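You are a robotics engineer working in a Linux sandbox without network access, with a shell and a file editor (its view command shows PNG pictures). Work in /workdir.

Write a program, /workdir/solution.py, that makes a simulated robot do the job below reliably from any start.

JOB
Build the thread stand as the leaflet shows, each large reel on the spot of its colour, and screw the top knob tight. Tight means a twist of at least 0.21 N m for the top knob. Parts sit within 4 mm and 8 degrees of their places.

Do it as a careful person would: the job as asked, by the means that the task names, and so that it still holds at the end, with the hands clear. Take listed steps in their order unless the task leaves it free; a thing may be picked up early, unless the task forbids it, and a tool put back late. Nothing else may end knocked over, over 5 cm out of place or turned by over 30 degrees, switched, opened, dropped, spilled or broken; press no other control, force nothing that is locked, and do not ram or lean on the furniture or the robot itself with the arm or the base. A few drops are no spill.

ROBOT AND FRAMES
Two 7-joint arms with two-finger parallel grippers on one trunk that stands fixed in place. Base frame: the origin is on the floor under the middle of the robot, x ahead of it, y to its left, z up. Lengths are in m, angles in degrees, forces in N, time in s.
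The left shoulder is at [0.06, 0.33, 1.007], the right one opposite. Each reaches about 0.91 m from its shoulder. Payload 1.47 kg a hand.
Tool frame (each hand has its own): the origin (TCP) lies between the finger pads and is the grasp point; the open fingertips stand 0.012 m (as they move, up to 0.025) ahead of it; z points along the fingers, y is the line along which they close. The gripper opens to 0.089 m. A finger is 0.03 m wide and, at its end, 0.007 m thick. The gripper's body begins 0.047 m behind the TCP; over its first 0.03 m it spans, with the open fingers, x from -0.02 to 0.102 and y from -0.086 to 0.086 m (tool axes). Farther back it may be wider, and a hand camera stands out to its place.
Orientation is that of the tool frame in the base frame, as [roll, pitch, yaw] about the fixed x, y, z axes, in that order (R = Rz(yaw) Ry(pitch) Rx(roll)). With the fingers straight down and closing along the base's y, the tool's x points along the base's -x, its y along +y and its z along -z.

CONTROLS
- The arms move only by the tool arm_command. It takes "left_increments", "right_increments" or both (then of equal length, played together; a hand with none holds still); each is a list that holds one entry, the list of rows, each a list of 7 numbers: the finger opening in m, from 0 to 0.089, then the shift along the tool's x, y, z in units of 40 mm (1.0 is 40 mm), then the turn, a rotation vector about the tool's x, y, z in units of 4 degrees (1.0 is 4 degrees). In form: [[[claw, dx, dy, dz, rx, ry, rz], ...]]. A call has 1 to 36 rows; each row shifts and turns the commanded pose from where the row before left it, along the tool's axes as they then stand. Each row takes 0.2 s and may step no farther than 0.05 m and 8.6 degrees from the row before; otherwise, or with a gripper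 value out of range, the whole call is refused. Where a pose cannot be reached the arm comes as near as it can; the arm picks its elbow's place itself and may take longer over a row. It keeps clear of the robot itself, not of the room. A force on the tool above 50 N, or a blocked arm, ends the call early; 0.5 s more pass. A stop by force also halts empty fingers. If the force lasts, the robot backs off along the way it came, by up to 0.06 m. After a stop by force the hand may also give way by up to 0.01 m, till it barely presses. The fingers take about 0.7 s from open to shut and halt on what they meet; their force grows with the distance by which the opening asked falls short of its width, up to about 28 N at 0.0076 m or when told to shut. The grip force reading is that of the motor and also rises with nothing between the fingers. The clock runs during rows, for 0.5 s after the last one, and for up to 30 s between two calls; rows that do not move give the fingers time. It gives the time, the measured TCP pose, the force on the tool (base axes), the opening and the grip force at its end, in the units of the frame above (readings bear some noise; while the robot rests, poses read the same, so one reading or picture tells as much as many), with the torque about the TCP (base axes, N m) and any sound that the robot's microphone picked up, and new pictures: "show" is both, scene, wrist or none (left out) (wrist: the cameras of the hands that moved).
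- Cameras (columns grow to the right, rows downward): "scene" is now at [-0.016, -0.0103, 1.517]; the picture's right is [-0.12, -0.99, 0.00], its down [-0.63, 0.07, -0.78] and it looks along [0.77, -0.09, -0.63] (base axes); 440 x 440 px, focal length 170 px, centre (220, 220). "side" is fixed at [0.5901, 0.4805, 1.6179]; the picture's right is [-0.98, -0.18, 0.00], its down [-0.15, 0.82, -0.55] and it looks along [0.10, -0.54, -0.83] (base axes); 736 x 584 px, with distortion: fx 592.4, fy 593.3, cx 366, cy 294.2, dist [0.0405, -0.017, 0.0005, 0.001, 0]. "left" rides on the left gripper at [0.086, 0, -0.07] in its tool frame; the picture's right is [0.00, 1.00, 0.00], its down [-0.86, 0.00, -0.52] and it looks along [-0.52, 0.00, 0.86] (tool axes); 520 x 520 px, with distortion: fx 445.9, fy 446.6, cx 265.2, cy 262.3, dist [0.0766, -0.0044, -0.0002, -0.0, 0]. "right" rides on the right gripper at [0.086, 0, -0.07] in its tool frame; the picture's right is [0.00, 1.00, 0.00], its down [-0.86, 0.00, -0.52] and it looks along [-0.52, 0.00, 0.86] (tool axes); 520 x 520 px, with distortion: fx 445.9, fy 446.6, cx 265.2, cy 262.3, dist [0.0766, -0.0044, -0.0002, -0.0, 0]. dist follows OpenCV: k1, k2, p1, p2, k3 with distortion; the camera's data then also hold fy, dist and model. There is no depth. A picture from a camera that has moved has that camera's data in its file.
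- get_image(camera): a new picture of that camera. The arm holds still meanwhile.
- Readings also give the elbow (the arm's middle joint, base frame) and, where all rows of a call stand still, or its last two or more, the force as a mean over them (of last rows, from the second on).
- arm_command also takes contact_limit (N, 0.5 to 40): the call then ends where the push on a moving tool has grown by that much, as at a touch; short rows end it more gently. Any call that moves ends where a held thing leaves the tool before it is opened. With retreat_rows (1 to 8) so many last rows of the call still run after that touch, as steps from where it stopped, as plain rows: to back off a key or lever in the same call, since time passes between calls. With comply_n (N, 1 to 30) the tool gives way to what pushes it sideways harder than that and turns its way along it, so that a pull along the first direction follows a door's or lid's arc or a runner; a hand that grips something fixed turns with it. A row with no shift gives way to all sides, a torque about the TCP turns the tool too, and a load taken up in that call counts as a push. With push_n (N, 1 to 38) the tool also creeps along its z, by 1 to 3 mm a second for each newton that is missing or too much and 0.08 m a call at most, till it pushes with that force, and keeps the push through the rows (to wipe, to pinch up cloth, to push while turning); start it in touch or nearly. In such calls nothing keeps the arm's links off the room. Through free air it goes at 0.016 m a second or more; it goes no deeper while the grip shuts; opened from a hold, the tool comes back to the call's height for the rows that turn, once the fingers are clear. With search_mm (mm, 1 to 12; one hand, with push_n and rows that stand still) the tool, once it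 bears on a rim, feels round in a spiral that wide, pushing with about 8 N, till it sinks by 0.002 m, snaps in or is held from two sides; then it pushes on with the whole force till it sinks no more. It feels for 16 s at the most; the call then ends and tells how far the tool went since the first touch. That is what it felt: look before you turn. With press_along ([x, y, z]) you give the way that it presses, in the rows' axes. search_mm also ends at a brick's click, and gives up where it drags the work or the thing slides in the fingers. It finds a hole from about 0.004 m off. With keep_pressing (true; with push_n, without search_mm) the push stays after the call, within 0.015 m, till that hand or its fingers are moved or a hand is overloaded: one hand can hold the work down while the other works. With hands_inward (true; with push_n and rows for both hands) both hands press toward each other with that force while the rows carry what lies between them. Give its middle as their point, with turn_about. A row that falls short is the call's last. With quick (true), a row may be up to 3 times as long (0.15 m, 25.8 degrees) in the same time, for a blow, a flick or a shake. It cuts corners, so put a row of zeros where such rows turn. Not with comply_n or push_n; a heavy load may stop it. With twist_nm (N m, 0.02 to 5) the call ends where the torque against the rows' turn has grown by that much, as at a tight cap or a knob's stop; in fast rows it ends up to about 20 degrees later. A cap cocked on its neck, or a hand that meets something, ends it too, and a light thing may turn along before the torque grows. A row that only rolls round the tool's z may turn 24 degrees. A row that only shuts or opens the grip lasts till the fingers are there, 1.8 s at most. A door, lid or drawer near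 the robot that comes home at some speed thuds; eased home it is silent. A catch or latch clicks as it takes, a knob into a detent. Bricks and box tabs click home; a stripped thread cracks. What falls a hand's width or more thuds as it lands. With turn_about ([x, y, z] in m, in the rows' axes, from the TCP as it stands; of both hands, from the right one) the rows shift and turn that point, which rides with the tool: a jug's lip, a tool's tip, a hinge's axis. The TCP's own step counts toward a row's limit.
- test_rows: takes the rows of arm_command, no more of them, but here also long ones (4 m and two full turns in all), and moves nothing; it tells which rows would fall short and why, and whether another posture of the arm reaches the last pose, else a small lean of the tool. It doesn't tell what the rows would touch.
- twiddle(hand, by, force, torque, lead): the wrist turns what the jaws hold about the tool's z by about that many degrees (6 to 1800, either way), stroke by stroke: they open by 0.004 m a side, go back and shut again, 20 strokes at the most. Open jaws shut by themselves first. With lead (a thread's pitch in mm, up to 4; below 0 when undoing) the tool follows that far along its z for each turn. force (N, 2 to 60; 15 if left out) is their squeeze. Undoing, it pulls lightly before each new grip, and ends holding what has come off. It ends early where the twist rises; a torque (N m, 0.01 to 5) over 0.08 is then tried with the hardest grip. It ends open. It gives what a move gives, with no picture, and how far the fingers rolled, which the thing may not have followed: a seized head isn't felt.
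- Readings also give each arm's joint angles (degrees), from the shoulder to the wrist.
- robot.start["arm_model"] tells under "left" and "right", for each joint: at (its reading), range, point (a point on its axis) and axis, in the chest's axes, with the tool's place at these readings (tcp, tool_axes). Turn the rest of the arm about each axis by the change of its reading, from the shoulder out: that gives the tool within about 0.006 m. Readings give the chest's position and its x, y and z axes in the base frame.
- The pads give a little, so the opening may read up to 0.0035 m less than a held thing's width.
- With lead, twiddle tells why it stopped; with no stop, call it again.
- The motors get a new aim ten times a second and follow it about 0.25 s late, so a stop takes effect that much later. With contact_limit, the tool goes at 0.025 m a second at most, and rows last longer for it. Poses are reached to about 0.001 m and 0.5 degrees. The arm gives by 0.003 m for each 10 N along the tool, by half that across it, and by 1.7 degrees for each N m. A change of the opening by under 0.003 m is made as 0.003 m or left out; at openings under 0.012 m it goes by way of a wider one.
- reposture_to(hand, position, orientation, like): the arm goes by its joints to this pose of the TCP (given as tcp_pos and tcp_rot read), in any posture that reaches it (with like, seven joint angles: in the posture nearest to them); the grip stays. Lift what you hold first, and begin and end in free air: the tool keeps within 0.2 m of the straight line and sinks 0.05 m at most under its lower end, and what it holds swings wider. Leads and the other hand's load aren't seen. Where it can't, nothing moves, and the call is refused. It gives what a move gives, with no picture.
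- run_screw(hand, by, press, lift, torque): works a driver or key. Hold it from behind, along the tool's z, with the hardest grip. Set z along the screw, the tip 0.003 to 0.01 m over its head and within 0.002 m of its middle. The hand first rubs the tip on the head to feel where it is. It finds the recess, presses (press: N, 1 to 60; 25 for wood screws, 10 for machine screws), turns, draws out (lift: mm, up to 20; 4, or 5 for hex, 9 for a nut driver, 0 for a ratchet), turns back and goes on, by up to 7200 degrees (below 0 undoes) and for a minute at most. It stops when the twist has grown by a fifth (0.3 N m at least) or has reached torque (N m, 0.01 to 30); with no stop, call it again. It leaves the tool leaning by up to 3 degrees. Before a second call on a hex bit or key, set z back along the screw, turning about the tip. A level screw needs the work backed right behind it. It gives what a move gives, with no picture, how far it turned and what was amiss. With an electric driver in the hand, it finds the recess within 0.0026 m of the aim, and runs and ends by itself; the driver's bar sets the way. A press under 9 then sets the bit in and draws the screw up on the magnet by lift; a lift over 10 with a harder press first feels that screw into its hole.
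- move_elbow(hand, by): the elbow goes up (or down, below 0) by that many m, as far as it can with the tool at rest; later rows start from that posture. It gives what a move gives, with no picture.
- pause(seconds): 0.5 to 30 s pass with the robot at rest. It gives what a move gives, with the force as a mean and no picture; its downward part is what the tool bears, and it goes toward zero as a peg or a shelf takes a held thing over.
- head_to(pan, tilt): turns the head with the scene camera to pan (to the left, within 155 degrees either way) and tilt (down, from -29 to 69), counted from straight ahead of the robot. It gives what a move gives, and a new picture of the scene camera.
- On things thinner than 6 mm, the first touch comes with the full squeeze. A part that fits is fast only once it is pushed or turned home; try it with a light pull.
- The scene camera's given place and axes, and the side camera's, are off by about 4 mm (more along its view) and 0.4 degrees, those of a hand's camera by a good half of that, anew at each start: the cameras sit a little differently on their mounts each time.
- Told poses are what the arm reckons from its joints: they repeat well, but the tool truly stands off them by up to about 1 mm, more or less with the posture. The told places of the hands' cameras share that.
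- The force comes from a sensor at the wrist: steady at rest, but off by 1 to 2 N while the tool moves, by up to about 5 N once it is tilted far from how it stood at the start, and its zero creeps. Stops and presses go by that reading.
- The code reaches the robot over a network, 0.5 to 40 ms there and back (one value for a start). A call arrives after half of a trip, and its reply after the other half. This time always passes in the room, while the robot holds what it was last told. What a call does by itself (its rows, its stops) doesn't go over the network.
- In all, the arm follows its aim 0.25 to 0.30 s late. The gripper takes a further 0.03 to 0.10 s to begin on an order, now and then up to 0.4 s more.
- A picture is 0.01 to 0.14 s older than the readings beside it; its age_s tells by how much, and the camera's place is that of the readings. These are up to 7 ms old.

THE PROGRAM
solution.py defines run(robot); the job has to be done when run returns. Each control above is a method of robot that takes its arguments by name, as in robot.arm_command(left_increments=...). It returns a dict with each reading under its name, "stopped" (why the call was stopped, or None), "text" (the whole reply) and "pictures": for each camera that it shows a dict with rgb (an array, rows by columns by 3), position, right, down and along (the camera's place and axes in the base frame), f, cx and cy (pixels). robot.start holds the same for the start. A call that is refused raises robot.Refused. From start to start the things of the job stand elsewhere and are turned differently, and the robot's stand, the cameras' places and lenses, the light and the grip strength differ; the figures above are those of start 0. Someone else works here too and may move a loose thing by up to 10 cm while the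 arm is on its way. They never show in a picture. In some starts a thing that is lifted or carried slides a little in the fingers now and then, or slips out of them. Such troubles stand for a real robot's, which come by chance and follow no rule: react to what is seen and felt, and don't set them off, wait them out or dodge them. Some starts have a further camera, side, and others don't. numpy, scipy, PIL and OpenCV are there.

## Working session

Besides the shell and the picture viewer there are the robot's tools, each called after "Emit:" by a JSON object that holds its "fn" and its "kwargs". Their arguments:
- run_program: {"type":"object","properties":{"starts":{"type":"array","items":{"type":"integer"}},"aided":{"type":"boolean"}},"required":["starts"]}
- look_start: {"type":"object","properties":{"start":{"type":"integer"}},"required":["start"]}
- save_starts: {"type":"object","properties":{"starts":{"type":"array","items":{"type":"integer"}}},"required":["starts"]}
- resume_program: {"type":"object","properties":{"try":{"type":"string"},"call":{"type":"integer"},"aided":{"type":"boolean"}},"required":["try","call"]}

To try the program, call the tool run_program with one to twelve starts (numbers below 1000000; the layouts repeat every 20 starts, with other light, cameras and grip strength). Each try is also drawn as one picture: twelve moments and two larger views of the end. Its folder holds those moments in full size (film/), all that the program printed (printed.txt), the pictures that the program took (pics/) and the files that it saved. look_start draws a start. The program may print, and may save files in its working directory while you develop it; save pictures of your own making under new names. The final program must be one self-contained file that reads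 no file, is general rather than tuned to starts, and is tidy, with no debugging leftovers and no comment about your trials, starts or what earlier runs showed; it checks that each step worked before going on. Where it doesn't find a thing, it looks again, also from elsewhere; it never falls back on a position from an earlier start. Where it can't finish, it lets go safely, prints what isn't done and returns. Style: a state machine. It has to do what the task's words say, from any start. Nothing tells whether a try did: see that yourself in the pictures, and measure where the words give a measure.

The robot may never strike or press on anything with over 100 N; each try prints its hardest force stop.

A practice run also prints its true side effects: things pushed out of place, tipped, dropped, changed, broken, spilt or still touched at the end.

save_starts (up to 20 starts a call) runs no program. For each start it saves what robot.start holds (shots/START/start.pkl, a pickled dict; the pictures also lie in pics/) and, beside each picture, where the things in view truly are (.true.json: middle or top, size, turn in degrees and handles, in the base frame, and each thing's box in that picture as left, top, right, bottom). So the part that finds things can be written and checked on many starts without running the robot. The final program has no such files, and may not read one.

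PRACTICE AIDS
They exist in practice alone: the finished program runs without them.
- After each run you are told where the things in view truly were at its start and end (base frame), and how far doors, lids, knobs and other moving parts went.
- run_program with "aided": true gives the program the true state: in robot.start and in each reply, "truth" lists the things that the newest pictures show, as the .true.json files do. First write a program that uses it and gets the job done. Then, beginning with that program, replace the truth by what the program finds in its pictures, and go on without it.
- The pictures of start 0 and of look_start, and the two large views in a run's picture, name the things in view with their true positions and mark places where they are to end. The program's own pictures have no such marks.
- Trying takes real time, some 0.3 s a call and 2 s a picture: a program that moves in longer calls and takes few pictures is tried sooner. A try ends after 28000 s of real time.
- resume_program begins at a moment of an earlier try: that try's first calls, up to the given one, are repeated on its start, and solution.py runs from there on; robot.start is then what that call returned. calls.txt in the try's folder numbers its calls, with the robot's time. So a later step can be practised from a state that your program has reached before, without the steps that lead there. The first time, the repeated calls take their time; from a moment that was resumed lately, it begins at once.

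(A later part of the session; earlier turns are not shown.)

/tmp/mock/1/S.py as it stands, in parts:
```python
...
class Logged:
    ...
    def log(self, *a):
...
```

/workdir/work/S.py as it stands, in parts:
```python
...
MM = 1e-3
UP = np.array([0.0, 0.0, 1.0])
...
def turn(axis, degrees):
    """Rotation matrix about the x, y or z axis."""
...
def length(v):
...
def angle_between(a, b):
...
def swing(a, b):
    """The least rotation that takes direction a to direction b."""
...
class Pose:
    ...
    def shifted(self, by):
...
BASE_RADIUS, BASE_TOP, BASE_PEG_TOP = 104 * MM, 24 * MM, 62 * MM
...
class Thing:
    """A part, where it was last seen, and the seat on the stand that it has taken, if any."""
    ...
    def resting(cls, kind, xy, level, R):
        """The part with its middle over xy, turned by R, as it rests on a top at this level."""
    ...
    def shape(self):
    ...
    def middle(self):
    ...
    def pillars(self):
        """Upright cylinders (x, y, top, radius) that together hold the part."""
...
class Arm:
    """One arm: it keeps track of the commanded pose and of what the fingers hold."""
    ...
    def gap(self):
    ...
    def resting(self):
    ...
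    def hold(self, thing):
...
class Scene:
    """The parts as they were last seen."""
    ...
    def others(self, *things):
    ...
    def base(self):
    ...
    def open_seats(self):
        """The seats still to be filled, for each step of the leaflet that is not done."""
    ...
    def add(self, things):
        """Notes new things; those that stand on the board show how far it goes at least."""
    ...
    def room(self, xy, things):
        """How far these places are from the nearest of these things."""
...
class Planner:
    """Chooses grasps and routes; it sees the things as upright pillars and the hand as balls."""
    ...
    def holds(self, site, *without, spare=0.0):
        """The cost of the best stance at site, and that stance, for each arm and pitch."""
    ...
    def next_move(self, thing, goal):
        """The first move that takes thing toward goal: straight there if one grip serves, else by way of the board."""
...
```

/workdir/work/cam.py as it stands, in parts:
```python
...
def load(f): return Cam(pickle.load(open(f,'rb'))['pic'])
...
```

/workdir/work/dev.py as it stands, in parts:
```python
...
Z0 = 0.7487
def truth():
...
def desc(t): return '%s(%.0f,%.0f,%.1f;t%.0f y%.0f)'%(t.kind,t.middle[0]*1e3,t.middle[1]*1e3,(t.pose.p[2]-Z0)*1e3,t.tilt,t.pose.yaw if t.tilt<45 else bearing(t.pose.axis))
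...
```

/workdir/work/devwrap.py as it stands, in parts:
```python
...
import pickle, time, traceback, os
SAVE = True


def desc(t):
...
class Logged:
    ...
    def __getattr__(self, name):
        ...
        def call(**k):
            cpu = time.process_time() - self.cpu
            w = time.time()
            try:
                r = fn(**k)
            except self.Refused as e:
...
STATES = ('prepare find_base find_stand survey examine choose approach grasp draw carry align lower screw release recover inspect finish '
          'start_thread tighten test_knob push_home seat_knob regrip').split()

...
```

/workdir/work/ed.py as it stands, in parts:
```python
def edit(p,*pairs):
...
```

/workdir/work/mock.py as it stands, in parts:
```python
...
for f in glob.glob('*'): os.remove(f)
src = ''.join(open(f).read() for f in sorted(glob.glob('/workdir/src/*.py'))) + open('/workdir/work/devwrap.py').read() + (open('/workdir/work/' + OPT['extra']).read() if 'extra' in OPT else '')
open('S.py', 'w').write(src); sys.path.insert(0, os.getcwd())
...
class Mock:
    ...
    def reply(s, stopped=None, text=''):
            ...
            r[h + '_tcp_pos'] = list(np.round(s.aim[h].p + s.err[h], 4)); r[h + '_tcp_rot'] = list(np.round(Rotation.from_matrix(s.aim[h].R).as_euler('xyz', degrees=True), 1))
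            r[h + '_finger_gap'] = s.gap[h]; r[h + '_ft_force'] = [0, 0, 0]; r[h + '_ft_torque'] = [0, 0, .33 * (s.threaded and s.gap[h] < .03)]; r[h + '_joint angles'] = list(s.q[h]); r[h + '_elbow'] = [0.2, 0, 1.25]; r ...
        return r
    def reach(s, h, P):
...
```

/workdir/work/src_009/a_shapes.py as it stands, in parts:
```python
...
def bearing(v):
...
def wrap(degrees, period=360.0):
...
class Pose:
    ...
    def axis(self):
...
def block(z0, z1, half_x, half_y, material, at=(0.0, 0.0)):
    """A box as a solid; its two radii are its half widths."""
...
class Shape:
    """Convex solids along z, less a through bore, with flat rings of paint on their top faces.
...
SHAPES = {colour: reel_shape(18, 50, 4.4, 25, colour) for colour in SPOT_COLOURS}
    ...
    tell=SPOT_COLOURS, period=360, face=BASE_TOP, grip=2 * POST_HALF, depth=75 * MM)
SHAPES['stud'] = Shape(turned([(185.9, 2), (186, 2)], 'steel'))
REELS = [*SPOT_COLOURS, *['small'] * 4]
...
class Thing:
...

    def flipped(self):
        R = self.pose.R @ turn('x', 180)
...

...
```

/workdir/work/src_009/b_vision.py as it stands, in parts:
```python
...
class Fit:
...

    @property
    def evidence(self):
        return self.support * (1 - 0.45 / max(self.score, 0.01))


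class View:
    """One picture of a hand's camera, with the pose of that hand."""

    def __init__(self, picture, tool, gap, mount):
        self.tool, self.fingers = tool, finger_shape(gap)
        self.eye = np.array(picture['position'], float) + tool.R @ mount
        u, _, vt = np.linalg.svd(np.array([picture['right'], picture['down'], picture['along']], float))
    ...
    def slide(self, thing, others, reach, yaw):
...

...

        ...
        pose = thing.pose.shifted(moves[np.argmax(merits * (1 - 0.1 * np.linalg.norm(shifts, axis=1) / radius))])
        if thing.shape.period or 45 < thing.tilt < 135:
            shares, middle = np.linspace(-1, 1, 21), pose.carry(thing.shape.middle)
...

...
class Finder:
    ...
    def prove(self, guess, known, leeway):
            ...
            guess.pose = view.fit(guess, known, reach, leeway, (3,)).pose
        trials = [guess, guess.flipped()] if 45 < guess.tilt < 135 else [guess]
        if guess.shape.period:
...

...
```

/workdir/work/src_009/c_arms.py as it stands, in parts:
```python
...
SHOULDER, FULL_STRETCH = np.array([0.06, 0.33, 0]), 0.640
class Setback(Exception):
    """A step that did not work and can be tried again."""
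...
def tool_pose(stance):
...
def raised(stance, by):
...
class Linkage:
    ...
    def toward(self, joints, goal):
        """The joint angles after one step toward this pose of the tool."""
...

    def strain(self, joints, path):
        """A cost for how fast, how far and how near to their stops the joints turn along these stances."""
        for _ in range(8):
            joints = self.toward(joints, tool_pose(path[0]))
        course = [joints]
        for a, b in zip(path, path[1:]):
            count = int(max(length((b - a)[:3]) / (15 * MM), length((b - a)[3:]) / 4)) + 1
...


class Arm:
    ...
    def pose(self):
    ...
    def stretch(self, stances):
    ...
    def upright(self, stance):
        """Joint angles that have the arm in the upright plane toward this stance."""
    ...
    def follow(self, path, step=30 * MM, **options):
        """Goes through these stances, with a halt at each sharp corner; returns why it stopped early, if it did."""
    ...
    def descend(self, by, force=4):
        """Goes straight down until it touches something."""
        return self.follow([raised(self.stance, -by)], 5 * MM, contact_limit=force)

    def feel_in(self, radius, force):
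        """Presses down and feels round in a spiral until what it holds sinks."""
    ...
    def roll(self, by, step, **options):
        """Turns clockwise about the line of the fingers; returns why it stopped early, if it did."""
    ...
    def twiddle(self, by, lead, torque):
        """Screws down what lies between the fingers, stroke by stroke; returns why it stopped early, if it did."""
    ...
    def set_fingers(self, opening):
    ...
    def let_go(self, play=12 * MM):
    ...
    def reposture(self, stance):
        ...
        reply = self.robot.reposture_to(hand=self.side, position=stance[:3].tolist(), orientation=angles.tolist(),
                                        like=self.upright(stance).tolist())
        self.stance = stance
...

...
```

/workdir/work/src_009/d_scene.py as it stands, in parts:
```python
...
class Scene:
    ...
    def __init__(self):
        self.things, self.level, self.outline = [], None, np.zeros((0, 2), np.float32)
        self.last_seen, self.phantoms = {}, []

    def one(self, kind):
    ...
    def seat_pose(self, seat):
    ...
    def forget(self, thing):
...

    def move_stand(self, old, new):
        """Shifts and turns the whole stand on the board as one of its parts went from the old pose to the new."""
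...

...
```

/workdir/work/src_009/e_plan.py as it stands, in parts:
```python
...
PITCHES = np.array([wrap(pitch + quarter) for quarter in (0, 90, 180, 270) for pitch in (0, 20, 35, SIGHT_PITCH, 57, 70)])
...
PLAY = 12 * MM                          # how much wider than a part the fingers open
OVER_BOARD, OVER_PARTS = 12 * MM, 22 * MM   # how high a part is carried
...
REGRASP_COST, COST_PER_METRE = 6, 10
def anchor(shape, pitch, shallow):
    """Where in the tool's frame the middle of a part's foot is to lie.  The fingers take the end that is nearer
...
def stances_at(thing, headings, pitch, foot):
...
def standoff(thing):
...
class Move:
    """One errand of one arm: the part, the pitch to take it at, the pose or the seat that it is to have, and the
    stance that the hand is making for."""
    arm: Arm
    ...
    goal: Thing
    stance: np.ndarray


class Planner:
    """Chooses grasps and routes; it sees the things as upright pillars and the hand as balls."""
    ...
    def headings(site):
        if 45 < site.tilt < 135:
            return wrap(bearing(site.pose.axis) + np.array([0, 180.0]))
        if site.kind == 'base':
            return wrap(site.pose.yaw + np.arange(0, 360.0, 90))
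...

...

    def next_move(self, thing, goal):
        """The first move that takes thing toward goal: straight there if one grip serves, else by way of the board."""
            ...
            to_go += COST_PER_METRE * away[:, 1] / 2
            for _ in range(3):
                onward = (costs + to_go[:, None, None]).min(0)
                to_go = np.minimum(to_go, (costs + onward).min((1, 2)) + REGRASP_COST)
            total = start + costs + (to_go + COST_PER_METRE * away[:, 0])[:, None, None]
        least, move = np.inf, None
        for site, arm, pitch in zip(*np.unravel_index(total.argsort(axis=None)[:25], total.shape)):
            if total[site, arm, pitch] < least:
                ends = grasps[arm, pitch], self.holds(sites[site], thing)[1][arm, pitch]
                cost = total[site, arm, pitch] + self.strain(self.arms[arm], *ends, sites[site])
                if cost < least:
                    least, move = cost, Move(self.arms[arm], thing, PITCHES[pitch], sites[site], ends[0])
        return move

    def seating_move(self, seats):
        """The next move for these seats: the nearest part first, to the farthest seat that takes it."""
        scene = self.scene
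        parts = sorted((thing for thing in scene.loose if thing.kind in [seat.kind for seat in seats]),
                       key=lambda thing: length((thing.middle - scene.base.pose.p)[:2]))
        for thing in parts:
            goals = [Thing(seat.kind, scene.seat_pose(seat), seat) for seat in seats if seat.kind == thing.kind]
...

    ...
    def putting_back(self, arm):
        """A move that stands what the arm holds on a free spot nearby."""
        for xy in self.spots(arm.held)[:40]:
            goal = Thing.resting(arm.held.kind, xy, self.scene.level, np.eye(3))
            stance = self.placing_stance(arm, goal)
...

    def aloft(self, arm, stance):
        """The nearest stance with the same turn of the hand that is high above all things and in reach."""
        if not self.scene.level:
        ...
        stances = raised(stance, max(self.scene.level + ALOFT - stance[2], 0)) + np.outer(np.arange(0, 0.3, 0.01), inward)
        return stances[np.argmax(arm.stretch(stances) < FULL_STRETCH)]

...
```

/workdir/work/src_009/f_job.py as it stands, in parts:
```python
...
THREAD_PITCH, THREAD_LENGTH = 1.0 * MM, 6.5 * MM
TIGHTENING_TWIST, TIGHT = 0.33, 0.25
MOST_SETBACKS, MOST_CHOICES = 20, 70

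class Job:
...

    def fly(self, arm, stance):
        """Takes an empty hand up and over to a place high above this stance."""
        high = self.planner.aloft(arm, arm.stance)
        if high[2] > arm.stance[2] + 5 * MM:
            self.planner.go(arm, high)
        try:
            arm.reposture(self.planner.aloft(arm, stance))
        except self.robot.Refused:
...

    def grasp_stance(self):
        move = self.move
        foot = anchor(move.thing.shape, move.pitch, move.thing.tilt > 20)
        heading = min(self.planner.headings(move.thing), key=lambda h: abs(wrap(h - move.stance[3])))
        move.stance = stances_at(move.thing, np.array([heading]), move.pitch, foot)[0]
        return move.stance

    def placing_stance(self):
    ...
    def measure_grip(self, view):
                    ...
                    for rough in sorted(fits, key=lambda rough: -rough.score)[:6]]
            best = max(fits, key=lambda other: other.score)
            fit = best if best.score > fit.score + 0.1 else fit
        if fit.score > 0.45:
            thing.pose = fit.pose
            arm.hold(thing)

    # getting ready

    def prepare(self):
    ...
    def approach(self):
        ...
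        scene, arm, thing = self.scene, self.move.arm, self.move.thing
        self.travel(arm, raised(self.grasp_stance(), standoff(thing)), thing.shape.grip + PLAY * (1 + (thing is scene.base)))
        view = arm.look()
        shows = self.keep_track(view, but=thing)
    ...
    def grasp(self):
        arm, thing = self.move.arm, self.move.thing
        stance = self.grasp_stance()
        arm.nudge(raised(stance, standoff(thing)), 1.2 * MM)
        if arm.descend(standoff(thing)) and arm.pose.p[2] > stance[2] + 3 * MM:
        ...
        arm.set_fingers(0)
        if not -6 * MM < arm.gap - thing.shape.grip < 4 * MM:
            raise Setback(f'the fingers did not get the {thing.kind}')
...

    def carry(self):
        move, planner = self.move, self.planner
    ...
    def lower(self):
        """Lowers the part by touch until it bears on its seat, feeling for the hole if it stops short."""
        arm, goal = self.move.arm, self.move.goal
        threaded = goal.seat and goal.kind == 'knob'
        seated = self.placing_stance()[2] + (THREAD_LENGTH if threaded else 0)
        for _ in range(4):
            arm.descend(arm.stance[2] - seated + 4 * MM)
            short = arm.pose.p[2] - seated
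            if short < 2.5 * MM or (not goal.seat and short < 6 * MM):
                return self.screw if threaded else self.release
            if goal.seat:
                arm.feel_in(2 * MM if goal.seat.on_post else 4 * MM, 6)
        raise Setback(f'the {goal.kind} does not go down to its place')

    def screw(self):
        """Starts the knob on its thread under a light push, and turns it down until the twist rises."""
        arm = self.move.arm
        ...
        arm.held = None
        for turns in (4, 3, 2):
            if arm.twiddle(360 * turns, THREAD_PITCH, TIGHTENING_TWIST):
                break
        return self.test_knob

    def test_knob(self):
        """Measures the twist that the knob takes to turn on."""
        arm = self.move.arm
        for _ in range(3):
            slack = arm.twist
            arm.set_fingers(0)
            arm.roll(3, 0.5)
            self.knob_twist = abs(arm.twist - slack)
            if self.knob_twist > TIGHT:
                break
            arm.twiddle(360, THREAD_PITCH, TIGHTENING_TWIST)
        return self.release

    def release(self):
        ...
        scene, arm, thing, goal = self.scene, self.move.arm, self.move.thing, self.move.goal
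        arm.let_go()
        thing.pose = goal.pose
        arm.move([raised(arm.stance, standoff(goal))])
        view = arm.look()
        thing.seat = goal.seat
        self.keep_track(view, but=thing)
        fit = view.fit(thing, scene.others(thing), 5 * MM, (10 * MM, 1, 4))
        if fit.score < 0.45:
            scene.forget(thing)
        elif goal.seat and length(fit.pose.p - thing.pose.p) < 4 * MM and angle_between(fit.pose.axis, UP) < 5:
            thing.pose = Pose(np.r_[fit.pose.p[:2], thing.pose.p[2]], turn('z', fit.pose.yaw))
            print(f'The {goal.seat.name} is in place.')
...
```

```bash
cd /workdir && cat work/ed.py && python3 - <<'EOF'
import sys; sys.path.insert(0,'work')
from ed import edit
edit('src/c_arms.py',
'''    def strain(self, joints, path):
        """A cost for how fast, how far and how near to their stops the joints turn along these stances."""
        for _ in range(8):
            joints = self.toward(joints, tool_pose(path[0]))
        course = [joints]
''','''    def solve(self, joints, stance):
        """The joint angles, near these, that give this stance."""
        for _ in range(10):
            joints = self.toward(joints, tool_pose(stance))
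        return joints

    def strain(self, joints, path):
        """A cost for how fast, how far and how near to their stops the joints turn along these stances."""
        joints = self.solve(joints, path[0])
        course = [joints]
''',
'''        return self.follow([raised(self.stance, -by)], 5 * MM, contact_limit=force)''',
'''        return self.follow([raised(self.stance, -by)], max(5 * MM, by / 35), contact_limit=force)''',
'''        """Goes straight down until it touches something."""''',
'''        """Goes straight down, in one call, until it touches something; returns whether it did."""''',
'''                                        like=self.upright(stance).tolist())''',
'''                                        like=self.linkage.solve(self.upright(stance), stance).tolist())''')
edit('src/d_scene.py',
'''        self.last_seen, self.phantoms = {}, []
''','''        self.last_seen, self.phantoms, self.felt_levels = {}, [], []
''',
'''    def move_stand(self, old, new):''',
'''    def relevel(self, by):
        """Takes in a touch by which the board, with all that is on it, lies this much higher than was thought."""
        self.felt_levels = (self.felt_levels or [self.level]) + [self.level + by]
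        change = np.median(self.felt_levels) - self.level
        self.level += change
        for thing in self.things:
            thing.pose = thing.pose.shifted(change * UP)

    def move_stand(self, old, new):''')
edit('src/e_plan.py',
'''    stance: np.ndarray

''','''    stance: np.ndarray
    lowerings: int = 0

''',
'''    def aloft(self, arm, stance):
        """The nearest stance with the same turn of the hand that is high above all things and in reach."""''',
'''    def aloft(self, arm, stance, spare=0.0):
        """The nearest stance with the same turn of the hand that is high above all things and in reach."""''',
'''        return stances[np.argmax(arm.stretch(stances) < FULL_STRETCH)]''',
'''        return stances[np.argmax(arm.stretch(stances) < max(FULL_STRETCH - spare, arm.stretch(stances).min() + MM))]''')
edit('src/f_job.py',
'''TIGHTENING_TWIST, TIGHT = 0.33, 0.25
''','''TIGHTENING_TWIST, TIGHT = 0.31, 0.245
KNOB_FACET = 30
MOST_SLIDE = 20 * MM                    # how far a part may have slid down in the fingers unseen
''',
'''        high = self.planner.aloft(arm, arm.stance)
        if high[2] > arm.stance[2] + 5 * MM:
            self.planner.go(arm, high)
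        try:
''','''        self.rise(arm)
        try:
''',
'''    def fly(self, arm, stance):''',
'''    def rise(self, arm):
        """Takes an empty hand high above all things, and nearer to its shoulder if the arm would fall short."""
        for spare in (0, 0.05, 0.1, 0.2):
            high = self.planner.aloft(arm, arm.stance, spare)
            try:
                if high[2] > arm.stance[2] + 5 * MM:
                    self.planner.go(arm, high)
                return
            except OutOfReach:
                continue
        raise Setback(f'the {arm.side} hand cannot rise')

    def fly(self, arm, stance):''',
'''            best = max(fits, key=lambda other: other.score)
            fit = best if best.score > fit.score + 0.1 else fit
''','''            fit = max([fit, *fits], key=lambda one: one.score + 0.02 * (one is fit)
                      - 0.006 * angle_between(one.pose.axis, thing.pose.axis))
''',
'''        """Lowers the part by touch until it bears on its seat, feeling for the hole if it stops short."""
        arm, goal = self.move.arm, self.move.goal
        threaded = goal.seat and goal.kind == 'knob'
        seated = self.placing_stance()[2] + (THREAD_LENGTH if threaded else 0)
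        for _ in range(4):
            arm.descend(arm.stance[2] - seated + 4 * MM)
            short = arm.pose.p[2] - seated
            if short < 2.5 * MM or (not goal.seat and short < 6 * MM):
                return self.screw if threaded else self.release
            if goal.seat:
                arm.feel_in(2 * MM if goal.seat.on_post else 4 * MM, 6)
        raise Setback(f'the {goal.kind} does not go down to its place')
''','''        """Lowers the part by touch until it bears on its seat, feeling for the hole if it is held up at the tip."""
        move, arm, goal = self.move, self.move.arm, self.move.goal
        threaded = goal.seat and goal.kind == 'knob'
        above, seated = arm.stance, self.placing_stance()[2] + (THREAD_LENGTH if threaded else 0)
        for force in (4, 7, 7, 7, 7):
            before = arm.pose.p[2]
            touched = arm.descend(arm.stance[2] - seated + 8 * MM, force)
            short, stuck = arm.pose.p[2] - seated, before - arm.pose.p[2] < 1.5 * MM
            if threaded and short < THREAD_LENGTH / 2:
                return self.screw
            if not threaded and short < (MOST_SLIDE if stuck else 5 * MM):
                if touched and abs(short) < 5 * MM and goal.tilt < 20:
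                    self.scene.relevel(short)
                return self.release
            if stuck and goal.seat:
                arm.feel_in(2 * MM if goal.seat.on_post else 4 * MM, 6)
        arm.move([raised(arm.stance, above[2] - arm.stance[2])], 10 * MM)
        move.lowerings += 1
        if move.lowerings > 1:
            raise Setback(f'the {goal.kind} does not go down to its place')
        return self.align
''',
'''        for turns in (4, 3, 2):
            if arm.twiddle(360 * turns, THREAD_PITCH, TIGHTENING_TWIST):
                break
        return self.test_knob

    def test_knob(self):
        """Measures the twist that the knob takes to turn on."""
        arm = self.move.arm
        for _ in range(3):
            slack = arm.twist
            arm.set_fingers(0)
            arm.roll(3, 0.5)
            self.knob_twist = abs(arm.twist - slack)
            if self.knob_twist > TIGHT:
                break
            arm.twiddle(360, THREAD_PITCH, TIGHTENING_TWIST)
        return self.release
''','''        for _ in range(3):
            if arm.twiddle(900, THREAD_PITCH, TIGHTENING_TWIST):
                break
        return self.test_knob

    def test_knob(self):
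        """Measures the twist that the knob withstands.  The fingers hold best on its flats, so they sweep over one."""
        arm = self.move.arm
        for _ in range(3):
            slack = arm.twist
            arm.set_fingers(0)
            for _ in range(0, KNOB_FACET + 6, 3):
                arm.roll(3, 0.5)
                self.knob_twist = max(self.knob_twist, arm.twist - slack)
                if self.knob_twist > TIGHT:
                    return self.release
            arm.twiddle(540, THREAD_PITCH, TIGHTENING_TWIST)
        return self.release
''',
'''        arm.let_go()
        thing.pose = goal.pose
        arm.move([raised(arm.stance, standoff(goal))])
''','''        arm.let_go()
        place = scene.seat_pose(goal.seat) if goal.seat else goal.pose
        thing.pose = Pose(place.p, swing(thing.pose.axis, place.axis) @ thing.pose.R)
        arm.move([raised(arm.stance, standoff(goal))])
''',
'''        if fit.score < 0.45:
            scene.forget(thing)
        elif goal.seat and length(fit.pose.p - thing.pose.p) < 4 * MM and angle_between(fit.pose.axis, UP) < 5:
''','''        off = fit.pose.p - thing.pose.p
        if fit.score < 0.45:
            scene.forget(thing)
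        elif goal.seat and length(off[:2]) < 4 * MM and abs(off[2]) < 6 * MM and angle_between(fit.pose.axis, UP) < 5:
''')
edit('work/devwrap.py',
'''            cpu = time.process_time() - self.cpu
''','''            cpu = time.process_time() - self.cpu
            if self.t > LIMIT:
                raise RuntimeError('dev abort')
''', 'SAVE = True\n', 'SAVE = True\nLIMIT = 1250\n')
EOF
grep -n "S.SAVE" work/mock.py; cat work/mm.sh
```

```text
def edit(p,*pairs):
    p='/workdir/'+p; s=open(p).read()
    for a,b in zip(pairs[::2],pairs[1::2]):
        assert s.count(a)==1,(p,s.count(a),a)
        s=s.replace(a,b)
    open(p,'w').write(s)
11:S.SAVE = bool(opt('save'))
#!/bin/bash
# mm.sh "opts" seeds...
export OMP_NUM_THREADS=1 OPENBLAS_NUM_THREADS=1
o=$1; shift
printf '%s\n' "$@" | xargs -P2 -I{} sh -c "python3 /workdir/work/mock.py {} $o > /tmp/mock_{}.txt 2>&1"
for s in "$@"; do echo "--- $s"; grep -v "is in place" /tmp/mock_$s.txt | cut -c1-200 | tail -${N:-14}; done
```

```bash
cd /workdir && for s in 16 17 18 19 20 21 22 23 24 27; do echo "-- $s"; python3 work/pl.py 009_start$s knob | grep -v "^  fit \(tier\|base\|stud\)" | awk '/== screw/{exit} {print}' | grep -v "pic\|^t[0-9]" | cut -c1-150 | awk '/fit/{c++; if(c>1) next} {print}'; done
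```

```text
-- 16
  fit knob(631.7,-191.3,759.1;t0.6 y-45) -> (631.7,-191.5,759.1;t0.5 y-45) s0.85 n100 v1.00
== lower t593 right knob(631.7,-191.5,759.1;t0.5 y-45) knob(631.6,-192.2,747.3;t0.0
  #324 n4 c -> p(623.6,-192.0,780.7) r(-179.6,-57.4,-0.4) gap26.8 F(0.3,0.3,0.8) STOP r4 touch
== release t595 right knob(631.9,-192.0,749.2;t0.5 y-45) 
  #325 n2  -> p(623.6,-192.0,780.7) r(-179.6,-57.4,-0.4) gap38.4 F(0.6,0.2,0.8)
  #327 n3  -> p(623.6,-191.3,816.7) r(179.6,-57.3,0.3) gap38.4 F(0.5,0.3,0.6)
-- 17
  fit knob(611.7,88.3,760.3;t0.2 y-30) -> (612.3,87.3,760.7;t0.7 y-30) s0.77 n129 v1.00
  #332 n2  -> p(612.3,89.3,790.3) r(179.8,0.6,-30.0) gap27.9 F(0.0,-0.1,-0.6)
== lower t569 left knob(612.0,88.8,760.9;t0.2 y-30) knob(611.9,88.8,748.8;t0.0
  #333 n4 c -> p(612.9,88.9,779.4) r(179.8,0.5,-29.9) gap27.9 F(0.2,-0.3,0.2) STOP r4 touch
== release t571 left knob(612.6,88.4,750.0;t0.3 y-30) 
  #334 n2  -> p(612.8,88.9,779.4) r(179.8,0.5,-29.9) gap40.0 F(0.0,-0.1,0.2)
  #336 n3  -> p(612.4,88.7,815.0) r(-179.7,0.7,-30.0) gap40.4 F(0.2,-0.3,0.1)
-- 18
  fit knob(610.6,-212.1,760.4;t0.1 y-60) -> (611.1,-212.1,760.1;t0.1 y-60) s0.84 n96 v1.00
== lower t450 right knob(611.1,-212.1,760.1;t0.1 y-60) knob(610.4,-212.0,748.4;t0.0
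  #297 n4 c -> p(602.6,-210.1,780.6) r(-179.9,-57.1,-15.2) gap26.8 F(-0.4,0.0,0.3) STOP r4 touch
== release t452 right knob(610.9,-212.3,748.7;t0.2 y-60) 
  #298 n2  -> p(602.6,-210.2,780.6) r(-179.9,-57.1,-15.2) gap38.4 F(-0.3,-0.2,0.1)
  #300 n3  -> p(602.3,-209.7,816.5) r(-179.9,-57.1,-15.3) gap38.4 F(-0.2,-0.7,0.1)
-- 19
  fit knob(609.9,-193.4,761.5;t0.3 y-60) -> (610.1,-193.7,759.9;t0.8 y-60) s0.97 n108 v1.00
  #301 n2  -> p(603.2,-189.3,794.6) r(-179.9,-56.3,-14.9) gap26.7 F(-0.9,1.4,0.6)
== lower t474 right knob(610.8,-191.6,761.9;t0.3 y-60) knob(610.6,-192.0,749.6;t0.0
  #302 n4 c -> p(602.7,-189.9,781.7) r(-179.9,-56.4,-15.0) gap26.7 F(-0.5,1.6,1.4) STOP r4 touch
== release t475 right knob(610.4,-192.2,749.0;t0.4 y-60) 
  #303 n2  -> p(603.1,-188.9,781.7) r(-179.9,-56.4,-15.0) gap38.4 F(-0.6,1.3,1.5)
  #305 n3  -> p(602.5,-189.6,817.3) r(-179.9,-56.3,-15.0) gap38.4 F(-0.6,1.5,1.2)
-- 20
  fit knob(612.0,-230.0,759.8;t0.2 y-45) -> (611.7,-229.5,759.3;t1.3 y-45) s0.92 n118 v1.00
  #323 n2  -> p(606.8,-225.8,796.8) r(-179.9,-36.7,-45.0) gap28.1 F(-0.9,-0.1,-0.4)
== lower t502 left knob(611.2,-229.9,761.2;t0.4 y-45) knob(611.4,-230.4,748.6;t0.0
  #324 n4 c -> p(608.2,-226.7,783.8) r(-179.9,-36.7,-45.0) gap28.1 F(-0.3,-0.4,0.8) STOP r4 touch
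== release t504 left knob(612.6,-230.8,748.2;t0.4 y-45) 
  #325 n2  -> p(607.1,-226.7,783.7) r(-179.9,-36.8,-45.0) gap40.3 F(-0.8,-0.1,0.6)
  #327 n3  -> p(607.0,-226.1,819.3) r(-179.9,-36.7,-45.1) gap40.3 F(-0.5,-0.2,0.4)
-- 21
  fit knob(611.7,88.4,763.1;t0.3 y-30) -> (612.6,87.7,763.7;t0.8 y-30) s0.83 n150 v1.00
  #379 n2  -> p(611.4,91.0,792.6) r(179.7,0.1,-30.1) gap28.0 F(0.2,-0.1,-1.0)
== lower t581 left knob(612.3,90.2,762.5;t0.8 y-30) knob(611.9,89.5,750.6;t0.0
  #380 n4 c -> p(611.4,90.8,777.9) r(179.8,0.1,-30.0) gap28.0 F(0.7,0.1,-0.3) STOP r4 touch
== release t582 left knob(612.3,90.0,747.8;t0.7 y-30) 
  #381 n2  -> p(611.4,90.8,777.9) r(179.8,0.1,-30.0) gap40.4 F(0.3,0.2,-0.1)
  #383 n3  -> p(611.3,90.4,814.3) r(-179.8,0.3,-30.1) gap40.4 F(0.3,0.2,-0.4)
-- 22
  fit knob(611.0,89.1,761.0;t0.3 y-15) -> (611.2,89.5,761.8;t0.5 y-15) s0.90 n116 v1.00
  #315 n2  -> p(607.2,87.8,794.2) r(-179.8,-19.9,-15.3) gap28.1 F(0.2,-0.2,-0.7)
== lower t495 left knob(610.0,87.6,760.0;t0.5 y-15) knob(610.7,87.3,748.3;t0.0
  #316 n4 c -> p(607.8,87.3,783.1) r(-179.8,-19.9,-15.3) gap28.1 F(0.6,0.0,-0.2) STOP r4 touch
== release t497 left knob(610.6,87.1,748.9;t0.5 y-15) 
  #317 n2  -> p(607.8,87.3,783.1) r(-179.8,-19.9,-15.3) gap40.3 F(0.4,-0.2,-0.2)
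  #319 n3  -> p(607.8,87.6,818.9) r(179.7,-20.0,-15.2) gap40.3 F(0.7,-0.2,-0.5)
-- 23
  fit knob(612.1,88.5,760.0;t0.4 y-30) -> (613.0,88.2,761.4;t0.9 y-30) s0.76 n130 v1.00
  #287 n2  -> p(611.9,89.2,791.0) r(-179.8,1.0,-29.9) gap27.9 F(0.3,0.1,-0.5)
== lower t426 left knob(611.6,89.7,761.6;t0.3 y-30) knob(611.3,89.3,748.8;t0.0
  #288 n4 c -> p(612.0,89.1,778.8) r(-179.8,0.9,-29.8) gap27.9 F(0.3,0.0,0.5) STOP r4 touch
== release t428 left knob(611.7,89.6,749.4;t0.3 y-30) 
  #289 n2  -> p(612.0,89.1,778.8) r(-179.8,0.9,-29.8) gap39.3 F(-0.1,0.0,0.2)
  #291 n3  -> p(612.0,89.9,815.7) r(179.7,0.8,-29.9) gap39.3 F(0.2,0.2,0.2)
-- 24
  fit knob(604.8,-199.3,760.8;t0.1 y-60) -> (604.6,-199.5,760.6;t0.3 y-60) s0.90 n103 v1.00
== lower t518 right knob(604.6,-199.5,760.6;t0.3 y-60) knob(604.4,-198.8,748.3;t0.0
  #368 n4 c -> p(596.3,-197.0,780.1) r(-179.6,-57.2,-15.4) gap26.9 F(-0.5,0.6,0.5) STOP r4 touch
== release t520 right knob(604.0,-199.2,748.3;t0.4 y-60) 
  #369 n2  -> p(596.3,-197.1,780.1) r(-179.6,-57.2,-15.4) gap38.4 F(-0.3,0.2,0.5)
  #371 n3  -> p(596.4,-197.0,815.4) r(179.5,-57.2,-14.7) gap38.4 F(-0.2,0.2,0.5)
-- 27
  fit knob(630.8,-213.2,761.0;t0.1 y-30) -> (631.2,-213.3,761.2;t0.5 y-30) s0.93 n113 v1.00
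  #294 n2  -> p(623.7,-215.8,793.5) r(-179.8,-56.5,14.9) gap26.9 F(-0.3,0.2,-0.6)
== lower t455 right knob(631.7,-213.8,761.3;t0.2 y-30) knob(631.2,-213.1,749.0;t0.0
  #295 n4 c -> p(623.8,-214.8,781.3) r(-179.7,-56.6,14.9) gap26.9 F(-0.8,0.1,0.3) STOP r4 touch
== release t456 right knob(631.9,-212.8,749.1;t0.2 y-30) 
  #296 n2  -> p(623.8,-214.8,781.4) r(-179.7,-56.6,14.9) gap38.4 F(-0.7,0.1,0.3)
  #298 n3  -> p(623.5,-215.2,817.9) r(-179.7,-56.6,14.9) gap38.4 F(0.2,0.7,0.1)
```

```bash
cd /workdir && cat > work/t22.py <<'EOF'
import sys,re,glob
for f in sorted(glob.glob('/workdir/runs/%s_*/log.txt'%sys.argv[1])):
    L=open(f).read().split('\n'); st=[i for i,l in enumerate(L) if l.startswith('== lower') and 'top knob' in l]
    if not st: continue
    i=st[-1]; k=re.search(r'knob\(([^;]*);t([^ ]*)',L[i]); prev=[l for l in L[:i] if 'arm_com' in l][-1]
    p=eval(re.search(r' p\(([^)]*)\)',prev).group(1)); r=eval(re.search(r' r\(([^)]*)\)',prev).group(1)); q=eval(k.group(1))
    out=[]
    for l in L[i+1:]:
        if l.startswith('== screw'): break
        m=re.search(r' p\(([^)]*)\).*F\(([^)]*)\)',l)
        if m: out.append(('S' if 'search' in l else 'd')+'%.1f'%(eval(m.group(1))[2]-p[2]+q[2]-748.7))
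    print(f.split('/')[3],'off %.1f %.1f depth %.1f'%(q[0]-p[0],q[1]-p[1],p[2]-q[2]),'rot',r,' '.join(out), 'transfers',sum(1 for l in L if l.startswith('== lower') and ' knob(' in l.split('pitch')[0])-1)
EOF
python3 work/t22.py 009;python3 work/t22.py 008
```

```text
009_start16 off 0.2 0.0 depth 30.3 rot (179.8, 1.4, 14.8) d179.4 transfers 1
009_start17 off -0.5 -0.3 depth 29.7 rot (180.0, 1.3, 59.9) d179.3 transfers 1
009_start18 off -1.0 -0.2 depth 30.5 rot (-179.8, -0.2, 30.3) d185.0 S178.3 d178.3 transfers 1
009_start19 off 0.8 0.5 depth 29.0 rot (180.0, 1.0, 30.4) d181.4 transfers 1
009_start20 off -0.5 -0.3 depth 29.7 rot (179.8, 1.2, 30.1) d179.1 transfers 1
009_start21 off -0.9 0.0 depth 30.4 rot (-180.0, 0.1, 30.0) d186.3 S179.7 d179.7 transfers 1
009_start22 off 0.6 -0.1 depth 29.2 rot (180.0, 1.2, -0.4) d180.0 transfers 1
009_start23 off 0.5 -0.3 depth 29.8 rot (179.9, 0.9, 30.1) d179.4 transfers 1
009_start24 off 0.2 0.1 depth 29.6 rot (-179.9, 1.4, 44.9) d179.4 transfers 1
009_start27 off -0.2 -0.3 depth 30.4 rot (-179.9, -0.1, 30.0) d185.6 S179.1 d179.1 transfers 1
008_start15 off 0.7 -0.4 depth 28.2 rot (-180.0, 3.2, 29.9) d186.4 transfers 1
```

```bash
cd /workdir && python3 - <<'EOF'
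import sys; sys.path.insert(0,'work')
from ed import edit
edit('src/f_job.py',
'''        arm = self.move.arm
        arm.roll(64, 8, push_n=4)
        arm.held = None
''','''        arm, square = self.move.arm, self.grasp_stance()
        if length((square - arm.stance)[:3]) > 3 * MM or abs(square[4] - arm.stance[4]) > 4:
            arm.let_go()
            arm.move([square], 5 * MM)
            arm.set_fingers(0)
        arm.held = None
        arm.roll(64, 8, push_n=4)
''',
'''        """Starts the knob on its thread under a light push, and turns it down until the twist rises."""''',
'''        """Takes the knob square, starts it on its thread under a light push, and turns it until the twist rises."""''',
'''        if fit.score < 0.45:
            scene.forget(thing)
        elif goal.seat and length(off[:2]) < 4 * MM and abs(off[2]) < 6 * MM and angle_between(fit.pose.axis, UP) < 5:
''','''        if self.knob_twist > TIGHT:
            print('The top knob is tight.')
        elif fit.score < 0.45:
            scene.forget(thing)
        elif goal.seat and length(off[:2]) < 4 * MM and abs(off[2]) < 6 * MM and angle_between(fit.pose.axis, UP) < 5:
''')
edit('work/mock.py', "[0, 0, .33 * (s.threaded and s.gap[h] < .03)]", "[0, 0, .33 * (s.threaded and s.gap[h] < .03)]")
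EOF
work/mm.sh "" 1 2; work/mm.sh "shuffle=1 slip=0.12 slide=0.25 mover=0.02" 3 4 5 6
```

```text
--- 1
The top knob is tight.
The stand is built; its knob takes 0.33 N m.
END t461 calls 328
RESULT seed 1 OK wall 53
--- 2
The top knob is tight.
The stand is built; its knob takes 0.33 N m.
END t452 calls 320
RESULT seed 2 OK wall 54
--- 3
MOCK t64 slid green
MOCK t117 slip red
MOCK t117 dropped red(664.2,170.6,748.7;t0.0 y-29)
Setback: the red slipped out of the right hand
MOCK t147 slid red
MOCK t152 slip red
MOCK t152 dropped red(748.3,111.3,766.7;t90.0 y-126)
Setback: the red slipped out of the right hand
MOCK t207 slid blue
No way to go on was found.
Not done: red reel, column, upper tier, small reel 1, small reel 2, small reel 3, small reel 4, pincushion, top knob, tightening the knob
END t223 calls 164
RESULT seed 3 FAIL red(748.3,111.3,766.7;t90.0 y-126) column(784.6,-357.4,748.7;t0.0 y58) tier(739.2,-271.8,748.7;t0.0 y57) cushion(698.4,-413.5,748.7;t0.0 y-26) knob(634.4,267.0,748.7;t0.0 y-38) smal
--- 4
MOCK t176 slip blue
MOCK t176 dropped blue(605.5,92.8,766.7;t90.0 y154)
Setback: the blue slipped out of the left hand
MOCK t179 moved column(837.4,-351.2,748.7;t0.0 y-54)
MOCK t216 moved cushion(637.6,-457.7,748.7;t0.0 y-3)
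MOCK t233 slid blue
MOCK t330 moved small(620.6,-335.4,748.7;t0.0 y86)
The top knob is tight.
The stand is built; its knob takes 0.33 N m.
END t544 calls 404
RESULT seed 4 OK wall 62
--- 5
MOCK t60 slip green
MOCK t60 dropped green(632.9,89.5,766.7;t90.0 y12)
Setback: the green slipped out of the right hand
MOCK t230 slid red
MOCK t383 slid small
MOCK t461 slip cushion
MOCK t461 dropped cushion(649.9,-219.3,748.7;t0.0 y-86)
Setback: the cushion slipped out of the right hand
MOCK t463 COLLISION right cushion None
MOCK t486 slid cushion
The top knob is tight.
The stand is built; its knob takes 0.33 N m.
END t581 calls 433
RESULT seed 5 OK wall 67
--- 6
MOCK t91 slip yellow
MOCK t91 dropped yellow(780.0,66.3,766.7;t90.0 y-91)
Setback: the yellow slipped out of the left hand
MOCK t119 slid red
No way to go on was found.
Not done: yellow reel, column, upper tier, small reel 1, small reel 2, small reel 3, small reel 4, pincushion, top knob, tightening the knob
END t191 calls 139
RESULT seed 6 FAIL yellow(780.0,66.3,766.7;t90.0 y-91) column(775.8,-382.1,748.7;t0.0 y-130) tier(708.6,-268.0,748.7;t0.0 y-65) cushion(703.6,-401.0,748.7;t0.0 y-17) knob(652.2,274.9,748.7;t0.0 y-81) 
```

```bash
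cd /workdir && cat > work/t23.py <<'EOF'
"""planner statistics for fallen parts: t23.py seed count"""
import sys; sys.path.insert(0,'/workdir/work')
from dev import *
st=pickle.load(open(sorted(glob.glob('/workdir/shots/*/start.pkl'))[0],'rb'))
class R: start=st
rng=np.random.default_rng(int(sys.argv[1]))
ORDER=['green','yellow','red','black','blue','column','tier','small','small','small','small','cushion','knob']
def world(k):
    sc=Scene(); sc.level=Z0; T=truth(); sc.add(T); b=sc.base; b.pose=Pose(np.array([.663,-.055,Z0]))
    for kind in ORDER[:k]:
        t=next(t for t in sc.loose if t.kind==kind); seat=next(s for step in sc.open_seats() for s in step if s.kind==kind); t.pose=sc.seat_pose(seat); t.seat=seat
    return sc,next(t for t in sc.loose if t.kind==ORDER[k])
def sample():
    while 1:
        k=rng.choice([0,1,2,3,4,5,7,8,9,10]); sc,t=world(k)
        seat=next(s for step in sc.open_seats() for s in step if s.kind==t.kind); a,b=t.pose.p[:2],sc.seat_pose(seat).p[:2]
        xy=a+(b-a)*rng.uniform(0,1)+rng.normal(0,.045,2); R_=turn('z',rng.uniform(0,360))@turn('y',90)
        d=length(xy-sc.base.pose.p[:2]); lev=Z0+BASE_TOP if d<.095 else Z0 if xy[0]>.56 else Z0-.009
        if xy[0]<.53: continue
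        n=Thing.resting(t.kind,xy,lev,R_); pil=np.concatenate([o.pillars() for o in sc.others(t)]); pil=pil[(pil[:,2]>lev+.002)&(pil[:,3]!=.0657)]
        if (np.linalg.norm(n.pillars()[:,None,:2]-pil[:,:2],axis=-1)-pil[:,3]-n.shape.radius).min()<0: continue
        t.pose=n.pose; return k,sc,t,lev
if __name__=='__main__':
    res=[]
    for i in range(int(sys.argv[2])):
        k,sc,t,lev=sample(); P=Planner(sc,[Arm(R,'left'),Arm(R,'right')]); w=time.time()
        seat=next(s for step in sc.open_seats() for s in step if s.kind==t.kind)
        m=P.next_move(t,Thing(t.kind,sc.seat_pose(seat),seat)); w=time.time()-w
        g=np.isfinite(P.holds(t,t)[0]).any()
        near=min((sc.room(t.middle[:2],[o]),o.kind) for o in sc.others(t))
        res.append(bool(m))
        if not m: print(k,desc(t),'lev%.0f'%((lev-Z0)*1e3),'graspable' if g else '','near %s %.0f'%(near[1],near[0]*1e3),'%.1fs'%w,flush=True)
    print(np.mean(res))
EOF
export OMP_NUM_THREADS=1; (python3 work/t23.py 1 50 > /tmp/a1.txt & python3 work/t23.py 2 50 > /tmp/a2.txt; wait); cat /tmp/a1.txt /tmp/a2.txt
```

```text
8 small(624,-175,14.0;t90 y152) lev0  near base 22 3.5s
3 black(635,242,18.0;t90 y-166) lev0  near knob 26 1.8s
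0 green(660,-3,42.0;t90 y-93) lev24  near base -52 1.2s
3 black(644,-37,42.0;t90 y48) lev24  near base -78 1.8s
0 green(708,25,42.0;t90 y-149) lev24  near base -13 1.2s
1 yellow(613,65,18.0;t90 y-139) lev0  near base 26 1.5s
0 green(689,9,42.0;t90 y142) lev24 graspable near base -35 1.2s
2 red(709,165,18.0;t90 y-27) lev0  near black 22 1.6s
0.84
9 small(590,-354,14.0;t90 y-144) lev0  near small 20 3.3s
9 small(633,-173,14.0;t90 y-13) lev0  near base 18 3.4s
4 blue(733,75,18.0;t90 y-12) lev0  near base 43 1.8s
5 column(763,-376,15.0;t90 y27) lev0  near cushion 52 1.9s
7 small(647,-186,14.0;t90 y-22) lev0  near base 28 3.2s
4 blue(659,270,18.0;t90 y65) lev0  near knob 21 2.0s
3 black(817,156,18.0;t90 y-113) lev0  near blue 145 1.8s
3 black(627,-23,42.0;t90 y132) lev24  near base -56 1.9s
1 yellow(664,16,42.0;t90 y-79) lev24  near base -33 1.6s
0.82
```

```bash
cd /workdir && python3 - <<'EOF'
import sys; sys.path.insert(0,'work')
from ed import edit
edit('src/a_shapes.py',
'''SHAPES['stud'] =''',
'''SHAPES.update({f'lying {kind}': Shape(block(0, 2 * shape.radius, shape.radius, shape.top / 2, 'wood'),
                                      grip=shape.top, depth=2 * shape.radius - 4 * MM) for kind, shape in SHAPES.items()})
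SHAPES['stud'] =''',
'''    def flipped(self):''',
'''    @property
    def lying(self):
        return 45 < self.tilt < 135

    def handle(self, side):
        """The part as the fingers take it: itself, or from a side, as it lies, a block that is held by its ends."""
        if not side:
            return self
        return Thing(f'lying {self.kind}', Pose(self.middle - self.shape.radius * UP, turn('z', bearing(self.pose.axis) + side)))

    def flipped(self):''')
edit('src/b_vision.py',
'if thing.shape.period or 45 < thing.tilt < 135:', 'if thing.shape.period or thing.lying:',
'if 45 < guess.tilt < 135 else', 'if guess.lying else')
edit('src/e_plan.py',
'''    """One errand of one arm: the part, the pitch to take it at, the pose or the seat that it is to have, and the
    stance that the hand is making for."""''',
'''    """One errand of one arm: the part, the pitch to take it at, the pose or the seat that it is to have, the
    stance that the hand is making for, and the side from which it takes the part by its ends, if it does."""''',
'''    lowerings: int = 0
''','''    side: int = 0
    lowerings: int = 0
''',
'''        if 45 < site.tilt < 135:
            return wrap(bearing(site.pose.axis) + np.array([0, 180.0]))
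''','''        if site.lying:
            return wrap(bearing(site.pose.axis) + np.array([0, 180.0]))
        if site.kind.startswith('lying'):
            return np.array([site.pose.yaw])
''')
s=open('src/e_plan.py').read()
a=s.index('    def next_move('); b=s.index('    def seating_move(')
s=s[:a]+'''    def cheapest(self, thing, sites, costs, side=0):
        """The best move to one of these sites, given the costs from there on for each site, arm and pitch."""
        start, grasps = self.holds(thing.handle(side), thing)
        total, least, move = start + costs, np.inf, None
        for site, arm, pitch in zip(*np.unravel_index(total.argsort(axis=None)[:25], total.shape)):
            if total[site, arm, pitch] < least:
                ends = grasps[arm, pitch], self.holds(sites[site].handle(side), thing)[1][arm, pitch]
                cost = total[site, arm, pitch] + self.strain(self.arms[arm], *ends, sites[site])
                if cost < least:
                    least, move = cost, Move(self.arms[arm], thing, PITCHES[pitch], sites[site], ends[0], side)
        return move

    def next_move(self, thing, goal):
        """The first move that takes thing toward goal: straight there if one grip serves, else by way of the board."""
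        end = self.holds(goal, thing)[0]
        move = self.cheapest(thing, [goal], end[None]) if thing.tilt < 20 else None
        spots = [] if move else self.spots(thing)
        if not spots:
            return move
        sites = [Thing.resting(thing.kind, xy, self.scene.level, np.eye(3)) for xy in spots[:60] + spots[60::3]]
        sites += [Thing.resting(thing.kind, xy, self.scene.level, turn('z', yaw) @ turn('y', 90))
                  for xy in spots[:12:3] + spots[12::12] for yaw in range(0, 360, 30) if thing.tilt > 20]
        costs = np.array([self.holds(site, thing, spare=8 * MM)[0] for site in sites])
        away = COST_PER_METRE * np.array([[length((site.middle - other.middle)[:2]) for other in (thing, goal)] for site in sites])
        to_go = (costs + end).min((1, 2)) + away[:, 1] / 2 + np.array([np.inf if site.lying else 0 for site in sites])
        for _ in range(3):
            onward = (costs + to_go[:, None, None]).min(0)
            to_go = np.minimum(to_go, (costs + onward).min((1, 2)) + REGRASP_COST)
        to_go = (to_go + away[:, 0])[:, None, None]
        move = self.cheapest(thing, sites, costs + to_go)
        for side in (90, -90) * thing.lying:
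            if not move:
                costs = [self.holds(site.handle(side), thing)[0] if site.lying else end + np.inf for site in sites]
                move = self.cheapest(thing, sites, costs + to_go, side)
        return move

'''+s[b:]
open('src/e_plan.py','w').write(s)
edit('src/e_plan.py',
'''        for xy in self.spots(arm.held)[:40]:
''','''        by_its_ends = abs(arm.grip.axis[1]) > 0.5
        for xy in [] if by_its_ends else self.spots(arm.held)[:40]:
''')
edit('src/f_job.py',
'''    def grasp_stance(self):
        move = self.move
        foot = anchor(move.thing.shape, move.pitch, move.thing.tilt > 20)
        heading = min(self.planner.headings(move.thing), key=lambda h: abs(wrap(h - move.stance[3])))
        move.stance = stances_at(move.thing, np.array([heading]), move.pitch, foot)[0]
        return move.stance
''','''    def grasp_stance(self, site):
        """The stance in which the fingers have the planned hold on the part at site."""
        move, handle = self.move, site.handle(self.move.side)
        heading = min(self.planner.headings(handle), key=lambda h: abs(wrap(h - move.stance[3])))
        move.stance = stances_at(handle, np.array([heading]), move.pitch, anchor(handle.shape, move.pitch, handle.tilt > 20))[0]
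        return move.stance
''',
'''        self.travel(arm, raised(self.grasp_stance(), standoff(thing)), thing.shape.grip + PLAY * (1 + (thing is scene.base)))
''','''        opening = thing.handle(self.move.side).shape.grip + PLAY * (1 + (thing is scene.base))
        self.travel(arm, raised(self.grasp_stance(thing), standoff(thing)), opening)
''',
'''        stance = self.grasp_stance()
''','''        stance = self.grasp_stance(thing)
''',
'''arm.gap - thing.shape.grip < 4 * MM''','''arm.gap - thing.handle(self.move.side).shape.grip < 4 * MM''',
'''        arm.hold(thing)
        return self.carry

''','''        arm.hold(thing)
        return self.shift if self.move.side else self.carry

''',
'''    def carry(self):''',
'''    def shift(self):
        """Lays a part that is held by its ends down where it can be taken round its middle."""
        arm = self.move.arm
        self.planner.go(arm, raised(self.grasp_stance(self.move.goal), OVER_BOARD))
        arm.descend(OVER_BOARD + 6 * MM)
        return self.release

    def carry(self):''',
'''self.move.arm, self.grasp_stance()''','''self.move.arm, self.grasp_stance(self.move.thing)''')
edit('work/devwrap.py',"'start_thread tighten","'shift start_thread tighten")
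EOF
export OMP_NUM_THREADS=1; (python3 work/t23.py 1 50 > /tmp/a1.txt & python3 work/t23.py 2 50 > /tmp/a2.txt; wait); cat /tmp/a1.txt /tmp/a2.txt
```

```text
0 green(660,-3,42.0;t90 y-93) lev24  near base -52 2.4s
3 black(644,-37,42.0;t90 y48) lev24  near base -78 3.5s
0 green(689,9,42.0;t90 y142) lev24 graspable near base -35 2.3s
0.94
9 small(633,-173,14.0;t90 y-13) lev0  near base 18 6.9s
5 column(763,-376,15.0;t90 y27) lev0  near cushion 52 3.4s
3 black(627,-23,42.0;t90 y132) lev24  near base -56 3.3s
0.94
```

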